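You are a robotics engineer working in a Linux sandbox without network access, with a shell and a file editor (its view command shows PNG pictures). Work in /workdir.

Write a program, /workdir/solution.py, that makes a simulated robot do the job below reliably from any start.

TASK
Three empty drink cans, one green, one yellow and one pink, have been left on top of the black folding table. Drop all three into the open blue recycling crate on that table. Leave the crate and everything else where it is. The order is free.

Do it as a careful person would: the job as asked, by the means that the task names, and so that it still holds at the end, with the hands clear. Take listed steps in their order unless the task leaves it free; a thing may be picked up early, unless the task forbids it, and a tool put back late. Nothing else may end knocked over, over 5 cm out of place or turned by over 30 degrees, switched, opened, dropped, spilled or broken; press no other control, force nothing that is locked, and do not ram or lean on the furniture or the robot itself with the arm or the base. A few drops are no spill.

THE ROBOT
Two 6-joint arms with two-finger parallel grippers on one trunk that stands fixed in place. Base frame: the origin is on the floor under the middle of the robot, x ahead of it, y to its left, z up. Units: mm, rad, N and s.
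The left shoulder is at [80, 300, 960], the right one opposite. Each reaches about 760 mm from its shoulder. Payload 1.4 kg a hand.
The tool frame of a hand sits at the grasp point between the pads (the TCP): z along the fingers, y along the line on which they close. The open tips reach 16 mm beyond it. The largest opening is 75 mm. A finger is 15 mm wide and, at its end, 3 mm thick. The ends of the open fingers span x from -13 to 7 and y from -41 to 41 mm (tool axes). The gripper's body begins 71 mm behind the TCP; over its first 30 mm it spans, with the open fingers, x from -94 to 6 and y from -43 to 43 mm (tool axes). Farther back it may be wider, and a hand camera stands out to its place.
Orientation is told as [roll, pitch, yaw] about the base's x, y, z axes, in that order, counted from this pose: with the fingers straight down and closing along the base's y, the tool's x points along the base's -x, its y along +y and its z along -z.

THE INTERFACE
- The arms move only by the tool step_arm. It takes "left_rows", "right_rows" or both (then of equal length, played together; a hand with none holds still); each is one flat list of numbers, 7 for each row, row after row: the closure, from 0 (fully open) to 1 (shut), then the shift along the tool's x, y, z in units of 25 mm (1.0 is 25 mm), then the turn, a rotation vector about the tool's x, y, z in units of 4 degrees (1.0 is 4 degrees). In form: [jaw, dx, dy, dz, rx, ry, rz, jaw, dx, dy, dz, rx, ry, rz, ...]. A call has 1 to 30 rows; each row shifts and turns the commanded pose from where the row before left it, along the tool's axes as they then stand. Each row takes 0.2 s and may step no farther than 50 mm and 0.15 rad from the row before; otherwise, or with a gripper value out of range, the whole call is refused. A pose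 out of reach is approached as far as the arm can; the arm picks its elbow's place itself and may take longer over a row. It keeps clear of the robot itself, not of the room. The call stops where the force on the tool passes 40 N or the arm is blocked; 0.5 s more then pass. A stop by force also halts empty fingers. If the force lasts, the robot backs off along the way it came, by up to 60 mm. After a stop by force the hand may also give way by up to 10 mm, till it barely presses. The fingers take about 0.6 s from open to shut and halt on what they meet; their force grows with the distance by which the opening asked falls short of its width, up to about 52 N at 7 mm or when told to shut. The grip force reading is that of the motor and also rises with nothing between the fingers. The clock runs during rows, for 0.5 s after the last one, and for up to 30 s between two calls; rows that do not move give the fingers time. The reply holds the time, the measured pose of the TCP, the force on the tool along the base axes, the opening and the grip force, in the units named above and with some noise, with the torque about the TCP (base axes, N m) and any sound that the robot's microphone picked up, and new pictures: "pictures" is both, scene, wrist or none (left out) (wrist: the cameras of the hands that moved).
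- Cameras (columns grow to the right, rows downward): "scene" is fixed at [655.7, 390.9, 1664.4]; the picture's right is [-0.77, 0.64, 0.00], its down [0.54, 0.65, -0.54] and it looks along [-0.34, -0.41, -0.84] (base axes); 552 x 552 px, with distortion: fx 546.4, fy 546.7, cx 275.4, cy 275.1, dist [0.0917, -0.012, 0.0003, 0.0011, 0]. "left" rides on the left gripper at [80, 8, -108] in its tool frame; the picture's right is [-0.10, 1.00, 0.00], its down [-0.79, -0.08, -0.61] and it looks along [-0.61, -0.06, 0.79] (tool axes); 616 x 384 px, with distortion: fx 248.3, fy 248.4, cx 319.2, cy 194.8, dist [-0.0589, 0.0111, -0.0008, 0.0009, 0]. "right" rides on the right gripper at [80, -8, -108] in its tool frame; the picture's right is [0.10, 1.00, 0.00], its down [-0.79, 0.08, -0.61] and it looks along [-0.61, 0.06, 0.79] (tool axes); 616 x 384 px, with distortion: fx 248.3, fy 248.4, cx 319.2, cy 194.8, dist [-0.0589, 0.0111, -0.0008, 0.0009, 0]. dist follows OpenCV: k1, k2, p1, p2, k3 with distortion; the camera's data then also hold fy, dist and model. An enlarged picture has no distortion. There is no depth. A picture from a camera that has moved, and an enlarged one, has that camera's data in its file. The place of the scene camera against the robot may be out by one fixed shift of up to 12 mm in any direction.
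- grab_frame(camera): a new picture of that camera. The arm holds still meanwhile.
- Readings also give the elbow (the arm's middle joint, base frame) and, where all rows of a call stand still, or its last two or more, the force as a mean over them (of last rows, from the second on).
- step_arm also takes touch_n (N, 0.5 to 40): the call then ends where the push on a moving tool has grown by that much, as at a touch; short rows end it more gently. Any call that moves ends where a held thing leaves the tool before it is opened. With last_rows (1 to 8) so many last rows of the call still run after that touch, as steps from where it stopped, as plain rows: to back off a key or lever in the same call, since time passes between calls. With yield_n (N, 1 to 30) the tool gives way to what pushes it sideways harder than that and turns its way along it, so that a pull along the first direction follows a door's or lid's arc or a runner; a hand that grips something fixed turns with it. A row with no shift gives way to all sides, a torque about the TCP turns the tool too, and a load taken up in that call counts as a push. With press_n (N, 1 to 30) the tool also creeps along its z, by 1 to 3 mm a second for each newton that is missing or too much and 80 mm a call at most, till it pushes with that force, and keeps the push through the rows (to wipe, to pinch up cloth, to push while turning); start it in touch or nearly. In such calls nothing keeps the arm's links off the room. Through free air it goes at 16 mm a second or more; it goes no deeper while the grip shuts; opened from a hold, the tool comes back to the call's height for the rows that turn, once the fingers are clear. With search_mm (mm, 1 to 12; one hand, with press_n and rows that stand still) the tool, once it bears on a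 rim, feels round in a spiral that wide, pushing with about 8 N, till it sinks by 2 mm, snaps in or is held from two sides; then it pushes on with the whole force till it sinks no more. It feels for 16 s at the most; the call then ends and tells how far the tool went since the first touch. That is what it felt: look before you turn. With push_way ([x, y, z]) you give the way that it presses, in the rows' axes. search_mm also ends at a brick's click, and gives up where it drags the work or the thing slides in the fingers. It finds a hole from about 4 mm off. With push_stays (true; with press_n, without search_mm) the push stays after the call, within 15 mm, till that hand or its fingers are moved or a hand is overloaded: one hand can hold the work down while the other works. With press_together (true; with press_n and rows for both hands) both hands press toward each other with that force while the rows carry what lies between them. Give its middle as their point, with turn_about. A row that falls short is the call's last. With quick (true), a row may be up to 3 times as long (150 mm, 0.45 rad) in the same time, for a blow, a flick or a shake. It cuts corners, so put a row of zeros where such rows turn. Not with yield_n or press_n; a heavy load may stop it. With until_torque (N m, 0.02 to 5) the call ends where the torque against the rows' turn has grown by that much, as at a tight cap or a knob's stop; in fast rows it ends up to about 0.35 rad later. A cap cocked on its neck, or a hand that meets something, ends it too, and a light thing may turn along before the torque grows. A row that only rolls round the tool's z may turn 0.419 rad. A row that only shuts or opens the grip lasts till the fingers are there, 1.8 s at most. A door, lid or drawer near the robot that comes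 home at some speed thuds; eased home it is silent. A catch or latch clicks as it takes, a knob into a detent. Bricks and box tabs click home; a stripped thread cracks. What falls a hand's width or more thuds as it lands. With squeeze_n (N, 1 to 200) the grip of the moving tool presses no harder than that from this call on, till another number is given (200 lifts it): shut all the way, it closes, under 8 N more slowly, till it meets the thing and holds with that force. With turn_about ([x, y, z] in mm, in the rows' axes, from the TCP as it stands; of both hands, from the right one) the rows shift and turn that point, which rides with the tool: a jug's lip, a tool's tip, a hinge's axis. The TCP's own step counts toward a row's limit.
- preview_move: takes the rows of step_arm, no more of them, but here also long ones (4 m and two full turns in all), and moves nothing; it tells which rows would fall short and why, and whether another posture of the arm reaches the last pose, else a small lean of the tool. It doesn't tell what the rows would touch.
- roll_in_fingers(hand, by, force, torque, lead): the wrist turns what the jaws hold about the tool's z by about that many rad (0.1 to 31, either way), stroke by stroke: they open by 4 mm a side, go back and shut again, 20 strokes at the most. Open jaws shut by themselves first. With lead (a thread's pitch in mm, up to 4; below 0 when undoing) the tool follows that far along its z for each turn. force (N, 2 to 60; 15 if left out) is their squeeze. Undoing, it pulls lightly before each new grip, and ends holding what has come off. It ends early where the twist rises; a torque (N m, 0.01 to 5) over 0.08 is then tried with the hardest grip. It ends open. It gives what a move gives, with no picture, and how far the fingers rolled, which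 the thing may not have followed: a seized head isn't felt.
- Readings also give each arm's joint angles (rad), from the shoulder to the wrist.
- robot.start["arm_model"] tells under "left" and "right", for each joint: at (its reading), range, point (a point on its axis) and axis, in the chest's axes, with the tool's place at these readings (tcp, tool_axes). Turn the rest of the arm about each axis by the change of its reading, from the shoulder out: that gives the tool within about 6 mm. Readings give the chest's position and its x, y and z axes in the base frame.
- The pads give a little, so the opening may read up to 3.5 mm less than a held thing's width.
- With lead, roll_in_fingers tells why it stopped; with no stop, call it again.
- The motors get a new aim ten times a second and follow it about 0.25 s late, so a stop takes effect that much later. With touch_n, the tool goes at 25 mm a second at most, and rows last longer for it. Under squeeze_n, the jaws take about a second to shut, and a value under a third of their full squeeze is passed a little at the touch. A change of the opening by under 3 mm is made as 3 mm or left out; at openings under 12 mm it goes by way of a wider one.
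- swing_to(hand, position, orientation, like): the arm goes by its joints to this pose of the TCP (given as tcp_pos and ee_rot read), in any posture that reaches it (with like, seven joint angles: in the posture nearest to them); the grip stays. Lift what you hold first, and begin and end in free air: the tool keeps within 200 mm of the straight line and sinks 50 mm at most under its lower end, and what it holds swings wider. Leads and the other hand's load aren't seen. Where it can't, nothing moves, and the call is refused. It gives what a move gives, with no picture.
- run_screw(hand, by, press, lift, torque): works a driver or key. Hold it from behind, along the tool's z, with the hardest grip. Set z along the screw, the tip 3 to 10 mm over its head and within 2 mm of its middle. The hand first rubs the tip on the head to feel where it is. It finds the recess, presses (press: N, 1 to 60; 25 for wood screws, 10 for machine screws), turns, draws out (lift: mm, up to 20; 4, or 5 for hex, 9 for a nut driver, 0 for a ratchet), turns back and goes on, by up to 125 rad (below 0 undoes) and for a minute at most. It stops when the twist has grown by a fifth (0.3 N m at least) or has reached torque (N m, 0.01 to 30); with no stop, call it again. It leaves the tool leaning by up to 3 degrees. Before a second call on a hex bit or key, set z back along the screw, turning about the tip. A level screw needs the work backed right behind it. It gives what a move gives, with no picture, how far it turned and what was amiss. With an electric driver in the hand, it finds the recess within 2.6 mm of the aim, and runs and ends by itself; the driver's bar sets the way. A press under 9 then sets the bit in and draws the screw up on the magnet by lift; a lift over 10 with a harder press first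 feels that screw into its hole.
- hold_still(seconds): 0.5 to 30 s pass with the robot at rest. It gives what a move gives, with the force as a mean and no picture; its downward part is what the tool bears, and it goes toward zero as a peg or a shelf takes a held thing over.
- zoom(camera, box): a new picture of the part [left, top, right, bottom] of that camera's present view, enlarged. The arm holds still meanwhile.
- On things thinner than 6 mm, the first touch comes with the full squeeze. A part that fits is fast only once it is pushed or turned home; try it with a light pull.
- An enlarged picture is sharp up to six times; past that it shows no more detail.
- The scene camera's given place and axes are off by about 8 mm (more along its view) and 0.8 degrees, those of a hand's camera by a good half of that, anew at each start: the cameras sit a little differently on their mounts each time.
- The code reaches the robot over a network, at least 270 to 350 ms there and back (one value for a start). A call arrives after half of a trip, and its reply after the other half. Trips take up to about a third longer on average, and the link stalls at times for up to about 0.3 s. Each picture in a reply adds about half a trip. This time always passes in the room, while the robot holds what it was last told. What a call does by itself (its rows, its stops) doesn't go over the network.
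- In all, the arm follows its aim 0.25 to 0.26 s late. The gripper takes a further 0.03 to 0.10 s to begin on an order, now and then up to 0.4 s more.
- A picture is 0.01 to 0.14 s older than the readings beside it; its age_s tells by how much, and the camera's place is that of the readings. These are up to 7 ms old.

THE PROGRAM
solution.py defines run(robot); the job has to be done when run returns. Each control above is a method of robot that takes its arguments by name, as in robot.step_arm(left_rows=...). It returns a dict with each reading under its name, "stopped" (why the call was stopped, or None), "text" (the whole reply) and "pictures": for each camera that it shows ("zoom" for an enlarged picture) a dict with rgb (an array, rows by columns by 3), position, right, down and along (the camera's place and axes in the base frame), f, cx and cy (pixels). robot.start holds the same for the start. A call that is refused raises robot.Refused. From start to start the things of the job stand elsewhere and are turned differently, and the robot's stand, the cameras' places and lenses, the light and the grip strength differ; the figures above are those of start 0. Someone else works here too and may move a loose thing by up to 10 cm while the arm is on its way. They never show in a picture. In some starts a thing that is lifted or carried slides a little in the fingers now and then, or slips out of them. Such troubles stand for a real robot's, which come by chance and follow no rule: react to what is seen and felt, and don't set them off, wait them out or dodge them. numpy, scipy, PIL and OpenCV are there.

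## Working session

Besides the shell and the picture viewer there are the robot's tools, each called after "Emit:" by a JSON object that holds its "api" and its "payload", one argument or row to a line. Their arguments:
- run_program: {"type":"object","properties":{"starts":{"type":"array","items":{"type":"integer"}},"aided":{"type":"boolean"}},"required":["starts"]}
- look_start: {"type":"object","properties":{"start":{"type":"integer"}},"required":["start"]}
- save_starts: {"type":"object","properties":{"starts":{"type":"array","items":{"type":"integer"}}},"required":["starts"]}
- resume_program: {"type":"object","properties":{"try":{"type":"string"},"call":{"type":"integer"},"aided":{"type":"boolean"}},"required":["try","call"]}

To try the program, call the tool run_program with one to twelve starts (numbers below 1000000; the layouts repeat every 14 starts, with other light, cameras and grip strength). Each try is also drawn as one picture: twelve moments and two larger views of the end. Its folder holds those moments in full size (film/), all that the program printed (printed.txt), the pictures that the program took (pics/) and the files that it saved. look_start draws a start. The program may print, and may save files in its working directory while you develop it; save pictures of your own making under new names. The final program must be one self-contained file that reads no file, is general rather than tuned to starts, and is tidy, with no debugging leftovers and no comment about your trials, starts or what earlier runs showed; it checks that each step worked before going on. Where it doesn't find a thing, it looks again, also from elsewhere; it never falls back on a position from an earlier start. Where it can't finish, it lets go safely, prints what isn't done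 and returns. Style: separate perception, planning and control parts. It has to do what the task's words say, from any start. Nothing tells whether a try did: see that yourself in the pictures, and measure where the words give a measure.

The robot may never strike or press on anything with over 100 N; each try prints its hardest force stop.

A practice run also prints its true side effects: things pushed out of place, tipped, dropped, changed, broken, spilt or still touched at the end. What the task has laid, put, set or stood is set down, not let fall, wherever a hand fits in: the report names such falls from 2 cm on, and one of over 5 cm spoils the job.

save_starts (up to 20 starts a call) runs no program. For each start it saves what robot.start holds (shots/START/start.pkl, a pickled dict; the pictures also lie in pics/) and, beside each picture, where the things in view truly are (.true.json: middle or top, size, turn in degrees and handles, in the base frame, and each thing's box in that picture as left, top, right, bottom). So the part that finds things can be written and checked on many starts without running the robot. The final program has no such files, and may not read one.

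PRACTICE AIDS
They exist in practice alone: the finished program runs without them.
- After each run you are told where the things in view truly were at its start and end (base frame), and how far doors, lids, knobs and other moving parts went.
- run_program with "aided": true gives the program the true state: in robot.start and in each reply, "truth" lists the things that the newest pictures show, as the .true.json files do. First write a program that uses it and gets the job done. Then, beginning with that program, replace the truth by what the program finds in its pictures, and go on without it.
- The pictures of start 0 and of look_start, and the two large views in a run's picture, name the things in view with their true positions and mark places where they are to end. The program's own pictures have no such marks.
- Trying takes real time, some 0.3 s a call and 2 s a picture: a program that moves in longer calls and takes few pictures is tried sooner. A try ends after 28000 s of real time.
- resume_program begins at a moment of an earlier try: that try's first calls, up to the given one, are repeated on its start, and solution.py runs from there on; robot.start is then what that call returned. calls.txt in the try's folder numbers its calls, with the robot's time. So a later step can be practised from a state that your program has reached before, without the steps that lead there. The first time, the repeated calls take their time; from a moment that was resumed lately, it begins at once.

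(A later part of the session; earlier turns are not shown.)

```bash
cd /workdir && ls && cat build.sh && wc -l src/*.py && cat src/1_head.py src/2_perception.py
```

```text
build.sh
pics
runs
shots
solution.py
src
src_old
start0
tmp
#!/bin/sh
cd /workdir && cat src/[1-5]_*.py $1 > solution.py && python -c "import solution"
   89 src/1_head.py
  447 src/2_perception.py
  182 src/3_planning.py
  126 src/4_control.py
  217 src/5_job.py
 1061 total
"""Put the green, the yellow and the pink drink can into the blue crate.

The hand cameras find the cans and the crate by fitting their known shapes to
the pictures. A can leaves the open fingers only a few millimetres, so each
camera is calibrated against its own fingers and the hand closes in by sight.

Parts: perception (pictures to poses), planning (poses to hand poses),
control (hand poses to robot calls) and the job that ties them together.
Lengths are in mm and angles in rad, in the base frame unless told otherwise.
"""
import copy
import itertools
from dataclasses import dataclass, field

import cv2
import numpy as np
from scipy.spatial.transform import Rotation

HANDS = ("left", "right")
COLOURS = ("green", "yellow", "pink")
UP = np.array([0.0, 0.0, 1.0])

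TABLE_Z = 740.0
FLOOR_Z = 744.0                 # the floor of the crate, and that of the tray
REST_Z = (TABLE_Z + FLOOR_Z) / 2
WORK_AREA = ((230.0, 850.0), (-620.0, 620.0))
CAN_RADIUS = 33.0
CAN_HALF = 61.0                 # half of the can's height
LID_RADIUS = 27.1
LABEL = (-40.0, 44.8)           # the coloured band, along the axis from the middle
CRATE_HALF = 125.0
CRATE_WALL = 5.0
CRATE_HEIGHT = 100.0
CRATE_CORNER = 15.0
CRATE_Z = TABLE_Z + CRATE_HEIGHT / 2
FULL_OPENING = 75.0


def unit(v):
    return v / np.maximum(np.linalg.norm(v, axis=-1, keepdims=True), 1e-9)


def turn(rotvec):
    return Rotation.from_rotvec(rotvec).as_matrix()


def rotvec(matrix):
    return Rotation.from_matrix(matrix).as_rotvec()


def swing(a, b):
    """The smallest rotation that takes the direction a to the direction b."""
    normal = np.cross(a, b)
    return turn(unit(normal) * np.arctan2(np.linalg.norm(normal), a @ b))


@dataclass
class Pose:
    """A place and three axes (the columns of a rotation matrix)."""
    place: np.ndarray
    axes: np.ndarray

    def __matmul__(self, other):
        return Pose(self.apply(other.place), self.axes @ other.axes)

    def apply(self, points):
        return points @ self.axes.T + self.place

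    def local(self, points):
        return (points - self.place) @ self.axes

    def inverse(self):
        return Pose(-self.place @ self.axes, self.axes.T)

    def shifted(self, by):
        return Pose(self.place + by, self.axes)

    def turned(self, matrix, about):
        return Pose(about + matrix @ (self.place - about), matrix @ self.axes)

    @property
    def z(self):
        return self.axes[:, 2]


def stands(can):
    return abs(can.z[2]) > 0.9


# ------------------------------------------------------------------ perception

# Soft limits (rise from, full from, full to, fall to) of hue, saturation and value.
COLOUR_LIMITS = {
    "green": ((75, 95, 165, 182), (0.18, 0.30, 2, 3), (0.04, 0.08, 2, 3)),
    "yellow": ((30, 37, 62, 72), (0.30, 0.44, 2, 3), (0.09, 0.16, 2, 3)),
    "pink": ((262, 290, 362, 374), (0.10, 0.20, 0.48, 0.60), (0.14, 0.22, 2, 3)),
    "blue": ((203, 211, 229, 238), (0.38, 0.52, 2, 3), (0.05, 0.11, 2, 3)),
}
# The hues to which the shiny labels shift where they mirror the crate.
TINTED_HUES = {"green": (75, 95, 195, 208), "yellow": (30, 37, 110, 150), "pink": (232, 246, 362, 374)}

# Edges of the open gripper in the left tool's frame; the right one is its mirror image.
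FINGER_EDGES = (((-9.4, 37.5, 13.5), (-38.8, 37.5, -30.0), 14),
                ((4.9, 40.3, 14.0), (7.9, 43.1, -16.1), 6),
                ((7.9, 43.1, -16.1), (10.3, 53.3, -47.0), 10),
                ((4.5, 37.5, 8.0), (10.5, 37.5, -52.0), 8))
SLIDE_EDGES = (((6.3, -57.0, -62.7), (6.3, -42.0, -62.7), 5),
               ((7.3, 8.0, -65.4), (7.3, 25.0, -65.4), 5))
# Corners of a finger, with y counted from its inner face, and of the gripper's body.
FINGER_HULL = np.array([(5, 0, 17), (5, 3, 17), (-9, 0, 16), (11, 0, -64), (11, 22, -64),
                        (11, 19, -48), (-62, 0, -64)], float)
BODY_HULL = np.array(list(itertools.product((9, -94), (-62, 62), (-64, -100))), float)


class View:
    """One picture with the pose of its camera (x right, y down, z ahead)."""

    def __init__(self, picture, camera=None, lean=0.015):
        self.camera = camera or self.given_camera(picture)
        self.lean = lean                         # how far the camera's axes may be off
        self.focal = np.array([picture["f"], picture.get("fy", picture["f"])])
        self.centre = np.array([picture["cx"], picture["cy"]])
        self.distortion = picture.get("dist", np.zeros(5))
        self.rgb = cv2.GaussianBlur(picture["rgb"].astype(np.float32) / 255, (0, 0), 0.8)
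        self.hsv = cv2.cvtColor(self.rgb, cv2.COLOR_RGB2HSV)
        self.pale = (np.interp(self.hsv[..., 1], (0.2, 0.35), (1, 0))
                     * np.interp(self.hsv[..., 2], (0.15, 0.3), (0, 1)))
        self.clear = np.zeros(self.rgb.shape[:2], np.uint8)
        self.clear[2:-2, 2:-2] = 1

    @staticmethod
    def given_camera(picture):
        axes = np.column_stack([picture[k] for k in ("right", "down", "along")])
        return Pose(np.array(picture["position"], float), Rotation.from_matrix(axes).as_matrix())

    def project(self, points):
        """Pixels of points; what lies behind or far beside the camera lands outside."""
        p = self.camera.local(points)
        depth = np.maximum(p[..., 2], 1e-3)
        x, y = np.clip(p[..., 0] / depth, -2, 2), np.clip(p[..., 1] / depth, -2, 2)
        k1, k2, p1, p2, k3 = self.distortion
        r2 = x * x + y * y
        k = 1 + r2 * (k1 + r2 * (k2 + r2 * k3))
        return self.centre + self.focal * np.stack(
            [x * k + 2 * p1 * x * y + p2 * (r2 + 2 * x * x),
             y * k + p1 * (r2 + 2 * y * y) + 2 * p2 * x * y], -1)

    def covered(self, corners):
        """The pixels that a convex body covers."""
        hull = cv2.convexHull(np.round(self.project(corners)).astype(np.int32))
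        return cv2.fillConvexPoly(np.zeros_like(self.clear), hull, 1)

    def without(self, bodies):
        """This view with what lies behind some convex bodies (sets of corners) marked as not seen."""
        view = copy.copy(self)
        for corners in bodies:
            view.clear = view.clear * (1 - cv2.dilate(self.covered(corners), np.ones((5, 5), np.uint8)))
        return view

    def colour(self, name, tinted=False):
        """How well each pixel fits a colour, from 0 to 1."""
        hue, saturation, value = cv2.split(self.hsv)
        hue = np.where(hue < 20, hue + 360, hue)
        fit = np.prod([np.interp(channel, limits, (0, 1, 1, 0))
                       for channel, limits in zip((hue, saturation, value), COLOUR_LIMITS[name])], 0)
        if tinted:
            fit = np.maximum(fit, np.interp(hue, TINTED_HUES[name], (0, 0.8, 0.8, 0))
                             * np.interp(saturation, (0.08, 0.18), (0, 1)))
        return (fit * self.clear).astype(np.float32)

    def nearest(self, image, pixels):
        columns = np.clip(pixels[..., 0] + 0.5, 0, image.shape[1] - 1).astype(int)
        rows = np.clip(pixels[..., 1] + 0.5, 0, image.shape[0] - 1).astype(int)
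        return image[rows, columns]

    def mean(self, image, points, doubt):
        """Mean of an image at sets of points; a point that isn't seen counts as `doubt` of a zero."""
        pixels = self.project(points)
        seen = self.nearest(self.clear, pixels)
        total = (self.nearest(image, pixels) * seen).sum(-1)
        return total / (seen.sum(-1) * (1 - doubt) + doubt * seen.shape[-1])


def sample(image, pixels):
    return cv2.remap(image, pixels.astype(np.float32), None, cv2.INTER_LINEAR,
                     borderMode=cv2.BORDER_REPLICATE)


def edge_normals(view, points, along, outward):
    """Pixels of edge points and the edges' normals in the picture."""
    pixels = view.project(points)
    normals = unit(view.project(points + along) - pixels)[:, ::-1] * [1, -1]
    side = ((view.project(points + outward) - pixels) * normals).sum(1)
    return pixels, normals * np.where(side < 0, -1, 1)[:, None]


def fit_edges(view, pose, outline, strength, prior, spread, reaches):
    """Moves a rigid outline onto the edges of a picture.

    outline(pose) gives points, the edge's direction and the outward direction;
    strength(pixels, normals) tells how strong an edge is, with 1 for a clear one.
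    `spread` is how far the pose may lie from `prior` (three shifts, three turns).
    Returns the pose and the share of the outline that lies on edges.
    """
    for reach in reaches:
        points, along, outward = outline(pose)
        pixels, normals = edge_normals(view, points, along, outward)
        seen = view.nearest(view.clear, pixels) > 0
        if seen.sum() < 12:
            return pose, 0.0
        points, pixels, normals = points[seen], pixels[seen], normals[seen]
        steps = np.arange(-reach, reach + 0.01, 0.25)
        probes = pixels[:, None] + steps[:, None] * normals[:, None]
        profile = strength(probes, normals[:, None]) * view.nearest(view.clear, probes)
        top = (profile * (1 - 0.5 * (steps / reach) ** 2)).argmax(1)
        peak = profile[np.arange(len(top)), top]
        crest = np.maximum(profile - 0.7 * peak[:, None], 0) * (abs(steps - steps[top, None]) < 2)
        offsets = crest @ steps / (crest.sum(1) + 1e-9)
        found = np.clip(peak * 2 - 0.2, 0, 1)

        slope = np.stack([((view.project(points + e) - pixels) * normals).sum(1) for e in np.eye(3)], 1)
        jacobian = np.hstack([slope, np.cross(points - pose.place, slope)])
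        drift = np.r_[pose.place - prior.place, rotvec(pose.axes @ prior.axes.T)]
        stiffness = 1 / np.square(spread)
        change = np.zeros(6)
        for tolerance in (reach, reach / 2, reach / 3, reach / 4):
            weights = found / (1 + ((offsets - jacobian @ change) / tolerance) ** 2) ** 2 * 2 / reach
            change = np.linalg.solve(jacobian.T @ (jacobian * weights[:, None]) + np.diag(stiffness),
                                     jacobian.T @ (weights * offsets) - stiffness * drift)
        pose = Pose(pose.place + change[:3], turn(change[3:]) @ pose.axes)
    on_edge = found * (abs(offsets - jacobian @ change) < 1.0)
    return pose, on_edge.sum() / (seen.sum() + 0.3 * (~seen).sum())


def colour_edges(view, inside):
    """An edge strength for the outline of a thing whose colour is `inside`."""
    tint = inside - inside.mean()
    tint /= max(tint @ tint, 1e-4)

    def strength(pixels, normals):
        fall = sample(view.rgb, pixels - normals) - sample(view.rgb, pixels + normals)
        return 1.5 * np.clip(fall @ tint, 0, 1) + np.linalg.norm(fall, axis=-1) / np.linalg.norm(inside)
    return strength


class HandCamera:
    """A hand's camera, whose mount is measured from where the open fingers show.

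    The gripper's edges stay put from picture to picture while the background
    changes, so they stand out in the mean of all pictures' gradients.
    """

    def __init__(self, hand, picture, tool):
        mirror = np.array([1, 1 if hand == "left" else -1, 1])
        edges = [(np.multiply(a, (1, s, 1)), np.multiply(b, (1, s, 1)), n)
                 for a, b, n in FINGER_EDGES for s in (1, -1)] + list(SLIDE_EDGES)
        self.points = mirror * np.vstack([np.linspace(a, b, 2 * n + 1)[1::2] for a, b, n in edges])
        self.along = mirror * np.vstack([[unit(np.subtract(b, a))] * n for a, b, n in edges])
        self.gradients = []
        self.given = self.mount = tool.inverse() @ View.given_camera(picture)

    def tool_reading(self, picture):
        """The tool's pose as it was read when a picture was taken."""
        return View.given_camera(picture) @ self.given.inverse()

    def view(self, picture, tool, opening, lean):
        fingers = [(FINGER_HULL + [0, opening / 2, 0]) * [1, side, 1] for side in (1, -1)]
        return View(picture, tool @ self.mount, lean).without(map(tool.apply, fingers + [BODY_HULL]))

    def calibrate(self, picture):
        """Takes one more picture of the open fingers into account."""
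        view = View(picture, self.given)
        image = np.sqrt(view.rgb * 255 + 4)
        gx, gy = cv2.Sobel(image, -1, 1, 0) / 8, cv2.Sobel(image, -1, 0, 1) / 8
        tensor = np.stack([(gx * gx).sum(2), (gx * gy).sum(2), (gy * gy).sum(2)], -1)
        self.gradients.append(tensor / (np.sqrt(tensor[..., :1] + tensor[..., 2:]) + 0.1) ** 1.3)
        tensor = np.mean(self.gradients, 0)

        def across(values, normals):
            nx, ny = normals[..., 0], normals[..., 1]
            return 3 * (values[..., 0] * nx * nx + 2 * values[..., 1] * nx * ny + values[..., 2] * ny * ny)

        def outline(pose):
            return pose.apply(self.points), self.along @ pose.axes.T, np.zeros_like(self.points)

        still = Pose(np.zeros(3), np.eye(3))
        normals = edge_normals(view, *outline(still))[1]
        shifts = np.array(list(itertools.product(np.arange(-16.5, 17, 1.5), repeat=3)))
        values = view.nearest(cv2.GaussianBlur(tensor, (0, 0), 1.2), view.project(self.points + shifts[:, None]))
        scores = np.sqrt(np.maximum(across(values, normals), 0)).mean(1)
        pose, _ = fit_edges(view, still.shifted(shifts[scores.argmax()]), outline,
                            lambda pixels, normals: across(sample(tensor, pixels), normals),
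                            still, [5, 5, 5, 0.006, 0.006, 0.006], (4, 3, 2, 2))
        self.mount = pose.inverse() @ self.given


@dataclass
class Sighting:
    """A thing's pose as one view shows it, and how well the shape fitted (0 to 1)."""
    pose: Pose
    quality: float
    view: View


def best(sightings):
    return max(filter(None, sightings), key=lambda sighting: sighting.quality, default=None)


def can_surface(eye, middles, axes, spots):
    """Points of cans as seen from `eye`, for spots (side, height, radius).

    A side of 0 faces the eye, 1 and -1 are the can's outline, 2 is its back.
    """
    towards = eye - middles
    towards -= axes * (towards * axes).sum(-1, keepdims=True)
    limb = np.arccos(CAN_RADIUS / np.maximum(np.linalg.norm(towards, axis=-1, keepdims=True), CAN_RADIUS + 5))
    front = unit(towards)[..., None, :]
    side, height, radius = np.transpose(spots)
    angle = np.where(abs(side) <= 1, side * limb, side * np.pi / 2)[..., None]
    radial = np.cos(angle) * front + np.sin(angle) * np.cross(axes[..., None, :], front)
    return middles[..., None, :] + height[:, None] * axes[..., None, :] + radius[:, None] * radial, radial


def spots(sides, heights, radius):
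    return [(side, height, radius) for side in sides for height in heights]


LABEL_ENDS = spots(np.linspace(-0.7, 0.7, 6), (LABEL[0] + 5, LABEL[1] - 5), CAN_RADIUS)
LABEL_MIDDLE = spots(np.linspace(-0.7, 0.7, 5), np.linspace(*LABEL, 6)[1:-1], CAN_RADIUS)
OFF_LABEL = (spots((-1, 1), np.linspace(*LABEL, 6)[1:-1], CAN_RADIUS + 7)
             + spots((-0.5, 0, 0.5), (LABEL[0] - 8, CAN_HALF - 2), CAN_RADIUS))
ON_LID = spots((-1.5, -0.5, 0.5, 1.5), (CAN_HALF,), 0.65 * LID_RADIUS) + [(0, CAN_HALF, 0)]


def can_outline(eye, pose):
    """The four edges of the label and the part of the lid's rim that stands against the background."""
    axis = pose.z
    lid_in_view = (eye - pose.place) @ axis > CAN_HALF
    arc = np.linspace(-0.75, 0.75, 11)
    parts = []
    points, radial = can_surface(eye, pose.place, axis, spots((-1, 1), np.linspace(*LABEL, 20)[1:-1], CAN_RADIUS))
    parts.append((points, np.broadcast_to(axis, points.shape), radial))
    rim = (arc * 1.3 + 2 if lid_in_view else arc, CAN_HALF, LID_RADIUS, 1)
    for sides, height, radius, sign in ((arc, LABEL[0], CAN_RADIUS, -1), (arc, LABEL[1], CAN_RADIUS, 1), rim):
        points, radial = can_surface(eye, pose.place, axis, spots(sides, (height,), radius))
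        parts.append((points, np.cross(axis, radial), np.broadcast_to(sign * axis, points.shape)))
    return [np.vstack(part) for part in zip(*parts)]


def can_likeness(view, colour, middles, axes):
    """How well the colours in a picture fit cans at these poses.

    The label's ends are plain, its middle may carry white patches, the colour
    stops at its edges, and the lid is silver.
    """
    eye = view.camera.place

    def mean(image, where, doubt):
        return view.mean(image, can_surface(eye, middles, axes, where)[0], doubt)

    ends = mean(colour, LABEL_ENDS, 0.35)
    middle = mean(np.maximum(colour, 0.6 * view.pale), LABEL_MIDDLE, 0.35)
    label = np.minimum(1.6 * ends, 0.4 * ends + 0.6 * middle) - 1.3 * mean(colour, OFF_LABEL, 0.1)
    facing = np.interp((unit(eye - middles - CAN_HALF * axes) * axes).sum(-1), (0.05, 0.25), (0, 1))
    return label * (0.9 + facing * (0.6 * mean(view.pale, ON_LID, 0.3) - 0.5))


def refine_can(view, colour, guess, spread):
    """Fits a can that lies near `guess`: first by its colour, then by its edges."""
    middle, axis = guess.place, guess.z
    dice = np.random.default_rng(0)
    for size in (1.0, 0.6, 0.3):
        middles = middle + size * dice.normal(size=(300, 3)) * np.minimum(spread[:3], 8)
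        axes = unit(axis + size * dice.normal(size=(300, 3)) * np.minimum(spread[3:], 0.1).mean() * 0.7)
        top = np.argsort(can_likeness(view, colour, middles, axes))[-15:]
        middle, axis = middles[top].mean(0), unit(axes[top].mean(0))
    pixels = view.project(can_surface(view.camera.place, middle, axis, LABEL_ENDS + LABEL_MIDDLE)[0])
    weights = view.nearest(colour, pixels) ** 2 + 1e-6
    strength = colour_edges(view, np.average(view.nearest(view.rgb, pixels), 0, weights))
    reach = np.clip(6 * view.focal[0] / np.linalg.norm(middle - view.camera.place), 3, 7)
    pose, support = fit_edges(view, Pose(middle, swing(guess.z, axis) @ guess.axes),
                              lambda pose: can_outline(view.camera.place, pose), strength,
                              guess, spread, (reach, reach, 3, 3, 2, 2))
    likeness = can_likeness(view, colour, pose.place, pose.z)
    return Sighting(pose, support * np.clip(likeness / 0.75, 0, 1), view)


def grid(step, near=None, radius=None):
    """Places (x, y) all over the work area, or round a place."""
    places = np.array(list(itertools.product(*(np.arange(*span, step) for span in WORK_AREA))))
    return places if near is None else places[np.linalg.norm(places - near[:2], axis=1) < radius]


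def resting_spread(view, standing):
    """How far a can on the table may be from a first guess: three shifts and three turns."""
    tilt = view.lean + (0 if standing else 0.04)
    return np.array([50, 50, 200 * view.lean + 8, tilt, tilt, 0.05 if standing else 0.5])


def can_sightings(view, colour, near=None, radius=None):
    """The likeliest standing and lying cans in a view, given how well its pixels fit their colour."""
    nearby = cv2.blur(colour, (21, 21))
    places = grid(9, near, radius)
    level = [(np.cos(a), np.sin(a), 0) for a in np.arange(24) * np.pi / 12]
    for standing, height, axes in ((True, CAN_HALF, [UP]), (False, CAN_RADIUS, level)):
        middles = np.c_[places, np.full(len(places), REST_Z + height)]
        hints = view.nearest(nearby, view.project(middles + UP * (CAN_RADIUS - height)))
        middles = middles[hints > 0.12]
        middles, axes = np.repeat(middles, len(axes), 0), np.tile(axes, (len(middles), 1))
        scores = can_likeness(view, colour, middles, axes)
        for _ in range(3):
            if len(scores) and scores.max() > 0.15:
                top = scores.argmax()
                scores[np.linalg.norm(middles - middles[top], axis=1) < 50] = 0
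                guess = Pose(middles[top], swing(UP, axes[top]))
                yield refine_can(view, colour, guess, resting_spread(view, standing))


def track_can(view, name, last):
    """A can at or near its last pose."""
    colour = view.colour(name)
    there = refine_can(view, colour, last, resting_spread(view, stands(last)))
    return there if there.quality > 0.7 else best([there, *can_sightings(view, colour, last.place, 140)])


def held_can(view, name, last):
    """The can between the fingers, which may have slid or swung since it was at its last pose."""
    colour = view.colour(name)
    guesses = (last.turned(turn(view.camera.axes[:, 0] * angle), last.place) for angle in (0, -0.25, 0.25))
    return best(refine_can(view, colour, guess, np.array([12, 12, 12, 0.15, 0.15, 0.15])) for guess in guesses)


QUARTER_TURNS = [turn(UP * k * np.pi / 2) for k in range(4)]


def crate_ring(count):
    """Points round the crate's plan, with their outward normals."""
    flat = CRATE_HALF - CRATE_CORNER
    points = [(CRATE_HALF, y, 0) for y in np.linspace(-flat, flat, count)]
    points.append((flat + CRATE_CORNER * 0.5 ** 0.5, flat + CRATE_CORNER * 0.5 ** 0.5, 0))
    normals = [(1, 0, 0)] * count + [(0.5 ** 0.5, 0.5 ** 0.5, 0)]
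    return [np.vstack([rows @ quarter.T for quarter in QUARTER_TURNS]) for rows in (points, normals)]


def crate_outline(eye, pose, count=16):
    """The crate's silhouette: the foot of the walls that face the eye, the rim of the others."""
    ring, normals = crate_ring(count)
    eye = pose.local(eye)
    facing = ((eye - ring) * normals).sum(1) > 0
    lift = np.where(facing, -1, 1)[:, None] * UP
    parts = [(ring + lift * CRATE_HEIGHT / 2, np.cross(UP, normals), normals + lift)]
    for k in np.flatnonzero(facing != np.roll(facing, 1)):
        corner = (CRATE_HALF - CRATE_CORNER) * np.sign(ring[k])
        sight = unit((corner - eye) * [1, 1, 0])
        outward = np.cross(UP, sight)
        outward *= np.sign(outward @ normals[k] + outward @ normals[k - 1])
        points = corner + CRATE_CORNER * outward + np.linspace(-0.4, 0.4, count // 2)[:, None] * UP * CRATE_HEIGHT
        parts.append((points, np.broadcast_to(UP, points.shape), np.broadcast_to(outward, points.shape)))
    points, along, outward = (np.vstack(part) for part in zip(*parts))
    return pose.apply(points), along @ pose.axes.T, outward @ pose.axes.T


def crate_mask(view):
    return cv2.morphologyEx(view.colour("blue"), cv2.MORPH_CLOSE, np.ones((7, 7), np.uint8))


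def refine_crate(view, guess, spread):
    """Fits the crate that lies near `guess`: first to its colour, then to its edges."""
    blue = crate_mask(view)
    if blue.sum() < 500:
        return Sighting(guess, 0.0, view)
    soft = cv2.GaussianBlur(blue, (0, 0), 1.2)
    sharp_edges = colour_edges(view, np.average(view.rgb, (0, 1), blue))

    def outline(pose):
        return crate_outline(view.camera.place, pose)

    def mask_edges(pixels, normals):
        return np.maximum(sample(soft, pixels - normals) - sample(soft, pixels + normals), 0) * 1.5

    def fine_edges(pixels, normals):
        return mask_edges(pixels, normals) + sharp_edges(pixels, normals)

    pose, _ = fit_edges(view, guess, outline, mask_edges, guess, spread, (24, 18, 14, 10, 6, 4))
    return Sighting(*fit_edges(view, pose, outline, fine_edges, guess, spread, (3, 3, 3)), view)


def find_crate(view, near=None, radius=None):
    """The likeliest crate (its middle and its axes) in a view."""
    blue = crate_mask(view)
    ring, normals = crate_ring(4)
    middles = np.pad(grid(14, near, radius), ((0, 0), (0, 1))) + UP * CRATE_Z
    guesses = []
    for yaw in np.arange(9) * np.pi / 18:
        axes = turn(UP * yaw)
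        points, outward = middles[:, None] + ring @ axes.T, normals @ axes.T
        lift = np.where(((view.camera.place - points) * outward).sum(-1) > 0, -1, 1)[..., None] * UP
        points += lift * CRATE_HEIGHT / 2
        margin = 10 * (outward + lift)
        scores = view.mean(blue, points - margin, 0.2) - view.mean(blue, points + margin, 0.1)
        guesses.append((-scores.max(), yaw, middles[scores.argmax()]))
    spread = [80, 80, 200 * view.lean + 8, view.lean, view.lean, 0.5]
    return best(refine_crate(view, Pose(middle, turn(UP * yaw)), spread) for _, yaw, middle in sorted(guesses)[:3])


def near_walls(eye, crate):
    """The corners of the crate's walls that stand between an eye and its inside."""
    wall = np.array(list(itertools.product((CRATE_HALF - CRATE_WALL, CRATE_HALF), (-CRATE_HALF, CRATE_HALF),
                                           (-CRATE_HEIGHT / 2, CRATE_HEIGHT / 2))))
    sides = [Pose(crate.place, crate.axes @ quarter) for quarter in QUARTER_TURNS]
    return [side.apply(wall) for side in sides if side.local(eye)[0] > CRATE_HALF]


def label_in_crate(view, name, crate):
    """The area (mm2) of a colour that shows through the crate's opening."""
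    opening = view.covered(crate.apply(0.94 * crate_ring(4)[0] + UP * CRATE_HEIGHT / 2))
    pixels = (cv2.erode(view.colour(name), np.ones((2, 2), np.uint8)) * opening).sum()
    return pixels * (view.camera.local(crate.place)[2] / view.focal[0]) ** 2


def sightings_in_crate(view, name, crate):
    view = view.without(near_walls(view.camera.place, crate))
    return can_sightings(view, view.colour(name, tinted=True), crate.place, CRATE_HALF)


def turned_like(crate, other):
    """The same square crate, with its axes named as those of another pose."""
    return Pose(crate.place, max((crate.axes @ quarter for quarter in QUARTER_TURNS),
                                 key=lambda axes: axes[:, 0] @ other.axes[:, 0]))


def on_table(sighting):
    """The crate of a sighting, slid along the line of sight until it stands level on the table."""
    pose = sighting.pose
    sight = pose.place - sighting.view.camera.place
    return Pose(pose.place + sight * (CRATE_Z - pose.place[2]) / sight[2], swing(pose.z, UP) @ pose.axes)
```

```bash
cd /workdir && cat src/3_planning.py src/4_control.py
```

```text
# -------------------------------------------------------------------- planning

DOWN_AXES = np.diag([-1.0, 1.0, -1.0])
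GRIP_HEIGHT = 25.0              # the TCP above a standing can's middle
GRIP_SHORT = 6.0                # the TCP short of a lying can's axis
STANDOFFS = (150.0, 70.0, 30.0, 0.0)
CARRY_Z = FLOOR_Z + 2 * CAN_HALF + 22     # a carried can clears the rim and standing cans
AMPLE_GAP = 22.0
TRUNK_X, TRUNK_Z = 140.0, 920.0           # the front and the top of the robot's own beam

CAN_POINTS = np.array([(CAN_RADIUS * np.cos(a), CAN_RADIUS * np.sin(a), z)
                       for a in np.arange(12) * np.pi / 6 for z in np.linspace(-CAN_HALF, CAN_HALF, 5)])
# The open gripper as balls (x, y, z, radius): its fingers, its body and its camera.
HAND_BALLS = np.array(
    [(x, side * y, z, 2) for side in (1, -1)
     for xs, y, z in (((-11, 5), 39, 14), ((-18, 5), 40, 0), ((-28, -10, 6), 41, -16),
                      ((-40, -16, 7), 46, -32), ((-50, -20, 8), 51, -47)) for x in xs]
    + [(x, y, -76, 12) for x in (-82, -55, -28, -2) for y in (-50, -17, 17, 50)]
    + [(80, 0, -108, 26)], float)
# Poses (x, y, z, heading, lean) from which the left hand looks round; the first is its home.
LOOKOUTS = ((245, 270, 1060, -0.3, 0.39), (370, 140, 1050, -0.6, 0.3), (260, 330, 1050, 0.35, 0.33),
            (440, 300, 1020, -1.0, 0.33), (460, 250, 1040, -0.1, 0.33), (230, 230, 1010, -0.5, 0.03))


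def hand_axes(heading, lean):
    """Tool axes with the fingers leaning from straight down toward a heading."""
    return Rotation.from_euler("yz", [-lean, heading]).as_matrix() @ DOWN_AXES


def backed(hand, by):
    return hand.shifted(-by * hand.z)


def lowest(can):
    """The point straight under a can's middle at the height of its lowest edge."""
    return can.place - UP * (CAN_HALF * abs(can.z[2]) + CAN_RADIUS * np.hypot(*can.z[:2]))


class Linkage:
    """Where a hand can go, and how its true pose differs from its readings."""

    def __init__(self, hand):
        self.side = 1 if hand == "left" else -1
        self.shoulder = np.array([60.0, 300.0 * self.side, 960.0])
        self.shift, self.skew = np.zeros(3), np.eye(3)

    def true(self, read):
        return Pose(read.place + self.shift, read.axes @ self.skew)

    def read(self, true):
        return Pose(true.place - self.shift, true.axes @ self.skew.T)

    def bearing(self, place):
        return np.arctan2(place[1] - self.shoulder[1], place[0] - self.shoulder[0])

    def lookout(self, index):
        x, y, z, heading, lean = LOOKOUTS[index]
        return self.true(Pose(np.array([x, y * self.side, z], float), hand_axes(heading * self.side, lean)))

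    def reaches(self, pose):
        """Whether the elbow, the wrist and the roll stay within their ranges at a pose."""
        upper, fore, fore_bend, wrist_link = 264.0, 252.2, 0.24, 74.0
        pose = self.read(pose)
        wrist = pose.apply(np.array([-44.0, 0.0, -166.3])) - self.shoulder
        out = unit(wrist * [1, 1, 0])
        side = np.cross(UP, out)
        front = unit(np.cross(pose.z, side))
        link = np.cross(side, front)
        joint = wrist - wrist_link * link - 20 * out
        span = np.linalg.norm(joint)
        if not 140 < span < 500 or front @ pose.axes[:, 0] > -np.cos(1.95):
            return False
        elbow = np.arccos((span ** 2 - upper ** 2 - fore ** 2) / (2 * upper * fore))
        shoulder = np.arctan2(joint @ out, joint[2]) - np.arctan2(fore * np.sin(elbow), upper + fore * np.cos(elbow))
        return abs(np.pi - np.arctan2(link @ out, -link[2]) - shoulder - elbow - fore_bend) < 1.46

    def raised(self, hand, foot, height):
        """The hand lifted until `foot` is at a height, leaning out about it where it needs more reach."""
        side = unit(np.cross(UP, foot - self.shoulder))
        poses = (hand.turned(turn(-side * lean), foot).shifted(UP * (height - foot[2]))
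                 for lean in np.radians(np.arange(0, 26, 5)))
        return next(filter(self.reaches, poses), None)


def column_gap(sideways, above):
    """Distance to a solid from the distances beyond its side and beyond its end."""
    return np.hypot(np.maximum(sideways, 0), np.maximum(above, 0)) + np.minimum(np.maximum(sideways, above), 0)


@dataclass
class Scene:
    """The crate, the cans that have been found (by colour), and poses at which a can met something."""
    crate: Pose
    cans: dict = field(default_factory=dict)
    blocked: list = field(default_factory=list)

    def in_crate(self, can):
        x, y, z = self.crate.local(can.place)
        return max(abs(x), abs(y)) < CRATE_HALF - CAN_RADIUS / 2 and z < CRATE_HEIGHT / 2

    def move_crate(self, crate):
        motion = turned_like(crate, self.crate) @ self.crate.inverse()
        self.cans = {name: motion @ can if self.in_crate(can) else can for name, can in self.cans.items()}
        self.crate = motion @ self.crate

    def gap(self, points, handled):
        """Distance of points from the crate's walls, the robot's beam and all cans but the handled one."""
        local = self.crate.local(points)
        corner = abs(local[..., :2]) - (CRATE_HALF - CRATE_CORNER)
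        wall = abs(column_gap(corner[..., 0], corner[..., 1]) - CRATE_CORNER + CRATE_WALL / 2) - CRATE_WALL / 2
        gaps = [column_gap(wall, local[..., 2] - CRATE_HEIGHT / 2),
                column_gap(points[..., 0] - TRUNK_X, points[..., 2] - TRUNK_Z)]
        for can in [can for name, can in self.cans.items() if name != handled] + self.blocked:
            local = can.local(points)
            gaps.append(column_gap(np.hypot(local[..., 0], local[..., 1]) - CAN_RADIUS, abs(local[..., 2]) - CAN_HALF))
        return np.min(gaps, 0)

    def hand_gap(self, balls, handled):
        """The room that is left round a hand whose balls are at these points."""
        gaps = np.minimum(self.gap(balls, handled), 2 * (balls[..., 2] - FLOOR_Z))
        return (gaps - HAND_BALLS[:, 3]).min(-1)


@dataclass
class Plan:
    """A pose of the hand at a can, the same raised to carrying height, and how good that is."""
    hand: Pose
    raised: Pose
    score: float


def plan_grasp(scene, name, linkage):
    """The best reachable grasp across a can, or None."""
    can = scene.cans[name]
    standing = stands(can)
    leans, ideal = (np.arange(15, 51, 3), 27) if standing else (np.arange(0, 36, 5), 5)
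    swerves = np.arange(-60, 61, 10) if standing else np.arange(-180, 180, 20)
    plans = []
    for swerve, lean, side in itertools.product(swerves, leans, (1, -1)):
        z = hand_axes(linkage.bearing(can.place) + np.radians(swerve), np.radians(lean))[:, 2]
        y = side * unit(np.cross(z, UP if standing else can.z))
        hand = Pose(can.place + (GRIP_HEIGHT * UP if standing else -GRIP_SHORT * z),
                    np.column_stack([np.cross(y, z), y, z]))
        path = [backed(hand, standoff) for standoff in STANDOFFS]
        raised = all(map(linkage.reaches, (path[-1], path[0]))) and linkage.raised(hand, lowest(can), CARRY_Z)
        if raised:
            gap = scene.hand_gap(np.array([pose.apply(HAND_BALLS[:, :3]) for pose in path]), name).min()
            twist = np.degrees(np.linalg.norm(rotvec(hand.axes @ hand_axes(linkage.bearing(can.place), 0).T)))
            score = min(gap, AMPLE_GAP) - 0.25 * abs(lean - ideal) - 0.06 * twist
            if gap > 0:
                plans.append(Plan(hand, raised, score))
    return max(plans, key=lambda plan: plan.score, default=None)


def plan_release(scene, name, linkage, hand, held):
    """The best reachable pose in which to let go of a held can just over the crate's floor, or None.

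    Places toward the corners are preferred, as they leave room for the other cans.
    """
    slots = np.array(list(itertools.product(np.arange(-60, 61, 10), repeat=2)))
    places = scene.crate.apply(np.pad(slots, ((0, 0), (0, 1))))
    liking = 0.25 * abs(slots).min(1) - 0.04 * np.linalg.norm((places - hand.place)[:, :2], axis=1)
    options = []
    for swerve, lean, drop in itertools.product(np.arange(-45, 46, 15), np.arange(0, 51, 5), (6, 18, 32)):
        axes = hand_axes(linkage.bearing(scene.crate.place) + np.radians(swerve), np.radians(lean))
        can = Pose(np.zeros(3), axes) @ held
        tilt = np.degrees(np.arccos(min(abs(can.z[2]), 1)))
        if 30 < tilt < 55:
            continue
        tcps = places * [1, 1, 0] + UP * (FLOOR_Z + drop) - lowest(can)
        gaps = np.minimum(scene.hand_gap(tcps[:, None] + HAND_BALLS[:, :3] @ axes.T, name),
                          scene.gap(tcps[:, None] + can.apply(CAN_POINTS), name).min(1))
        scores = np.minimum(gaps, AMPLE_GAP) + liking - 0.35 * drop - 0.5 * min(tilt, 90 - tilt) - 0.05 * abs(swerve)
        options += [(score, tcp, axes) for score, tcp, gap in zip(scores, tcps, gaps) if gap > 4]
    for score, tcp, axes in sorted(options, key=lambda option: -option[0]):
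        release = Pose(tcp, axes)
        raised = linkage.reaches(release) and linkage.raised(release, lowest(release @ held), CARRY_Z)
        if raised:
            return Plan(release, raised, score)
    return None


# --------------------------------------------------------------------- control

FREE_STEP, CARRY_STEP, FINE_STEP = 40.0, 25.0, 10.0     # mm for each row
TURN_STEP = 0.12
SHIFT_UNIT, TURN_UNIT = 25.0, np.radians(4)
MAX_ROWS = 30
STILL = [np.zeros(6)]
SQUEEZE = 10.0                  # N: firm on an empty can without denting it
TOUCH = 15.0                    # N: above the joints' friction
# How far a hand's axes may be off: as read, once aligned with the crate, and with a can close by.
READ_LEAN, ROUGH_LEAN, FINE_LEAN = 0.07, 0.045, 0.025


class Setback(Exception):
    """A step did not work out; the job looks round and goes on from what it finds."""


def rows_between(start, goal, step):
    """Rows of step_arm, without their closure, for a straight move."""
    way = start.local(goal.place)
    spin = rotvec(start.axes.T @ goal.axes)
    count = int(max(1, np.ceil(np.linalg.norm(way) / step), np.ceil(np.linalg.norm(spin) / TURN_STEP)))
    return [np.r_[way @ turn(spin * k / count) / SHIFT_UNIT, spin / TURN_UNIT] / count for k in range(count)]


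class Arm:
    """One arm with its gripper and its camera. Poses are true ones, as far as they are known."""

    def __init__(self, robot, hand):
        self.robot, self.hand = robot, hand
        self.linkage = Linkage(hand)
        self.closure = 0.0
        self.lean = READ_LEAN
        self.note(robot.start)
        self.camera = HandCamera(hand, robot.start["pictures"][hand], self.read)
        self.note_picture(robot.start)

    def note(self, reply):
        axes = Rotation.from_euler("xyz", reply[f"{self.hand}_ee_rot"]).as_matrix() @ DOWN_AXES
        self.read = Pose(np.array(reply[f"{self.hand}_tcp_pos"], float), axes)
        self.opening = reply[f"{self.hand}_opening"]

    def note_picture(self, reply):
        self.picture = reply["pictures"][self.hand]
        self.read = self.camera.tool_reading(self.picture)
        if self.opening > FULL_OPENING - 1 and len(self.camera.gradients) < 8:
            self.camera.calibrate(self.picture)

    @property
    def pose(self):
        return self.linkage.true(self.read)

    @property
    def holding(self):
        return self.closure > 0 and 1.6 * LID_RADIUS < self.opening < 2 * CAN_RADIUS + 4

    def view(self):
        """The last picture, placed by what is now known of the hand's pose."""
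        return self.camera.view(self.picture, self.pose, self.opening, self.lean)

    def look(self):
        self.note_picture(self.robot.grab_frame(camera=self.hand))
        return self.view()

    def align(self, seen, true, lean):
        """Corrects the hand's pose so that a landmark, seen at one pose, comes to lie at its true one."""
        pose = true @ seen.inverse() @ self.pose
        self.linkage.shift, self.linkage.skew = pose.place - self.read.place, self.read.axes.T @ pose.axes
        self.lean = min(self.lean, lean)

    def play(self, rows, **options):
        """Runs rows and tells why they were stopped, if they were."""
        for first in range(0, len(rows), MAX_ROWS):
            flat = [float(value) for row in rows[first:first + MAX_ROWS] for value in (self.closure, *row)]
            try:
                reply = self.robot.step_arm(**{f"{self.hand}_rows": flat}, **options)
            except self.robot.Refused as refusal:
                raise Setback(f"the {self.hand} arm refused a move: {refusal}") from refusal
            self.note(reply)
            if reply["stopped"]:
                return reply["stopped"]
        return None

    def move(self, goal, step=FREE_STEP, within=None):
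        """Moves in a straight line, then makes up for the joints' lag until it is `within` so many mm."""
        for _ in range(3):
            stopped = self.play(rows_between(self.read, self.linkage.read(goal), step) + STILL)
            if stopped:
                raise Setback(f"the {self.hand} arm was stopped: {stopped}")
            miss = np.linalg.norm(self.pose.place - goal.place)
            if within is None or miss < within:
                return
        if miss > within + 10:
            raise Setback(f"the {self.hand} hand stays {miss:.0f} mm short of its aim")

    def lower(self, goal):
        """Takes a held can slowly down to a pose, and tells whether it got there.

        The joints' friction can pass for a touch, so only the second touch ends the way.
        """
        touches = 0
        for _ in range(4):
            if touches < 2 and self.holding and self.pose.place[2] > goal.place[2] + 3:
                rows = rows_between(self.read, self.linkage.read(goal), FINE_STEP / 2)
                touches += bool(self.play(rows, touch_n=TOUCH))
        return self.pose.place[2] < goal.place[2] + 15

    def grip(self):
        self.closure = 1.0
        self.play(STILL * 2, squeeze_n=SQUEEZE)

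    def release(self):
        self.closure = 0.0
        self.play(STILL * 2)

    def withdraw(self):
        """Takes the empty hand up out of everything's way, and then home."""
        if self.pose.place[2] < CARRY_Z + 40:
            above = self.linkage.raised(self.pose, self.pose.place, CARRY_Z + 50)
            self.move(above or backed(self.pose, STANDOFFS[0]), CARRY_STEP)
        self.closure = 0.0
        home = self.linkage.lookout(0)
        if np.linalg.norm(self.pose.place - home.place) > 20 or self.pose.z @ home.z < 0.995:
            self.move(home)
```

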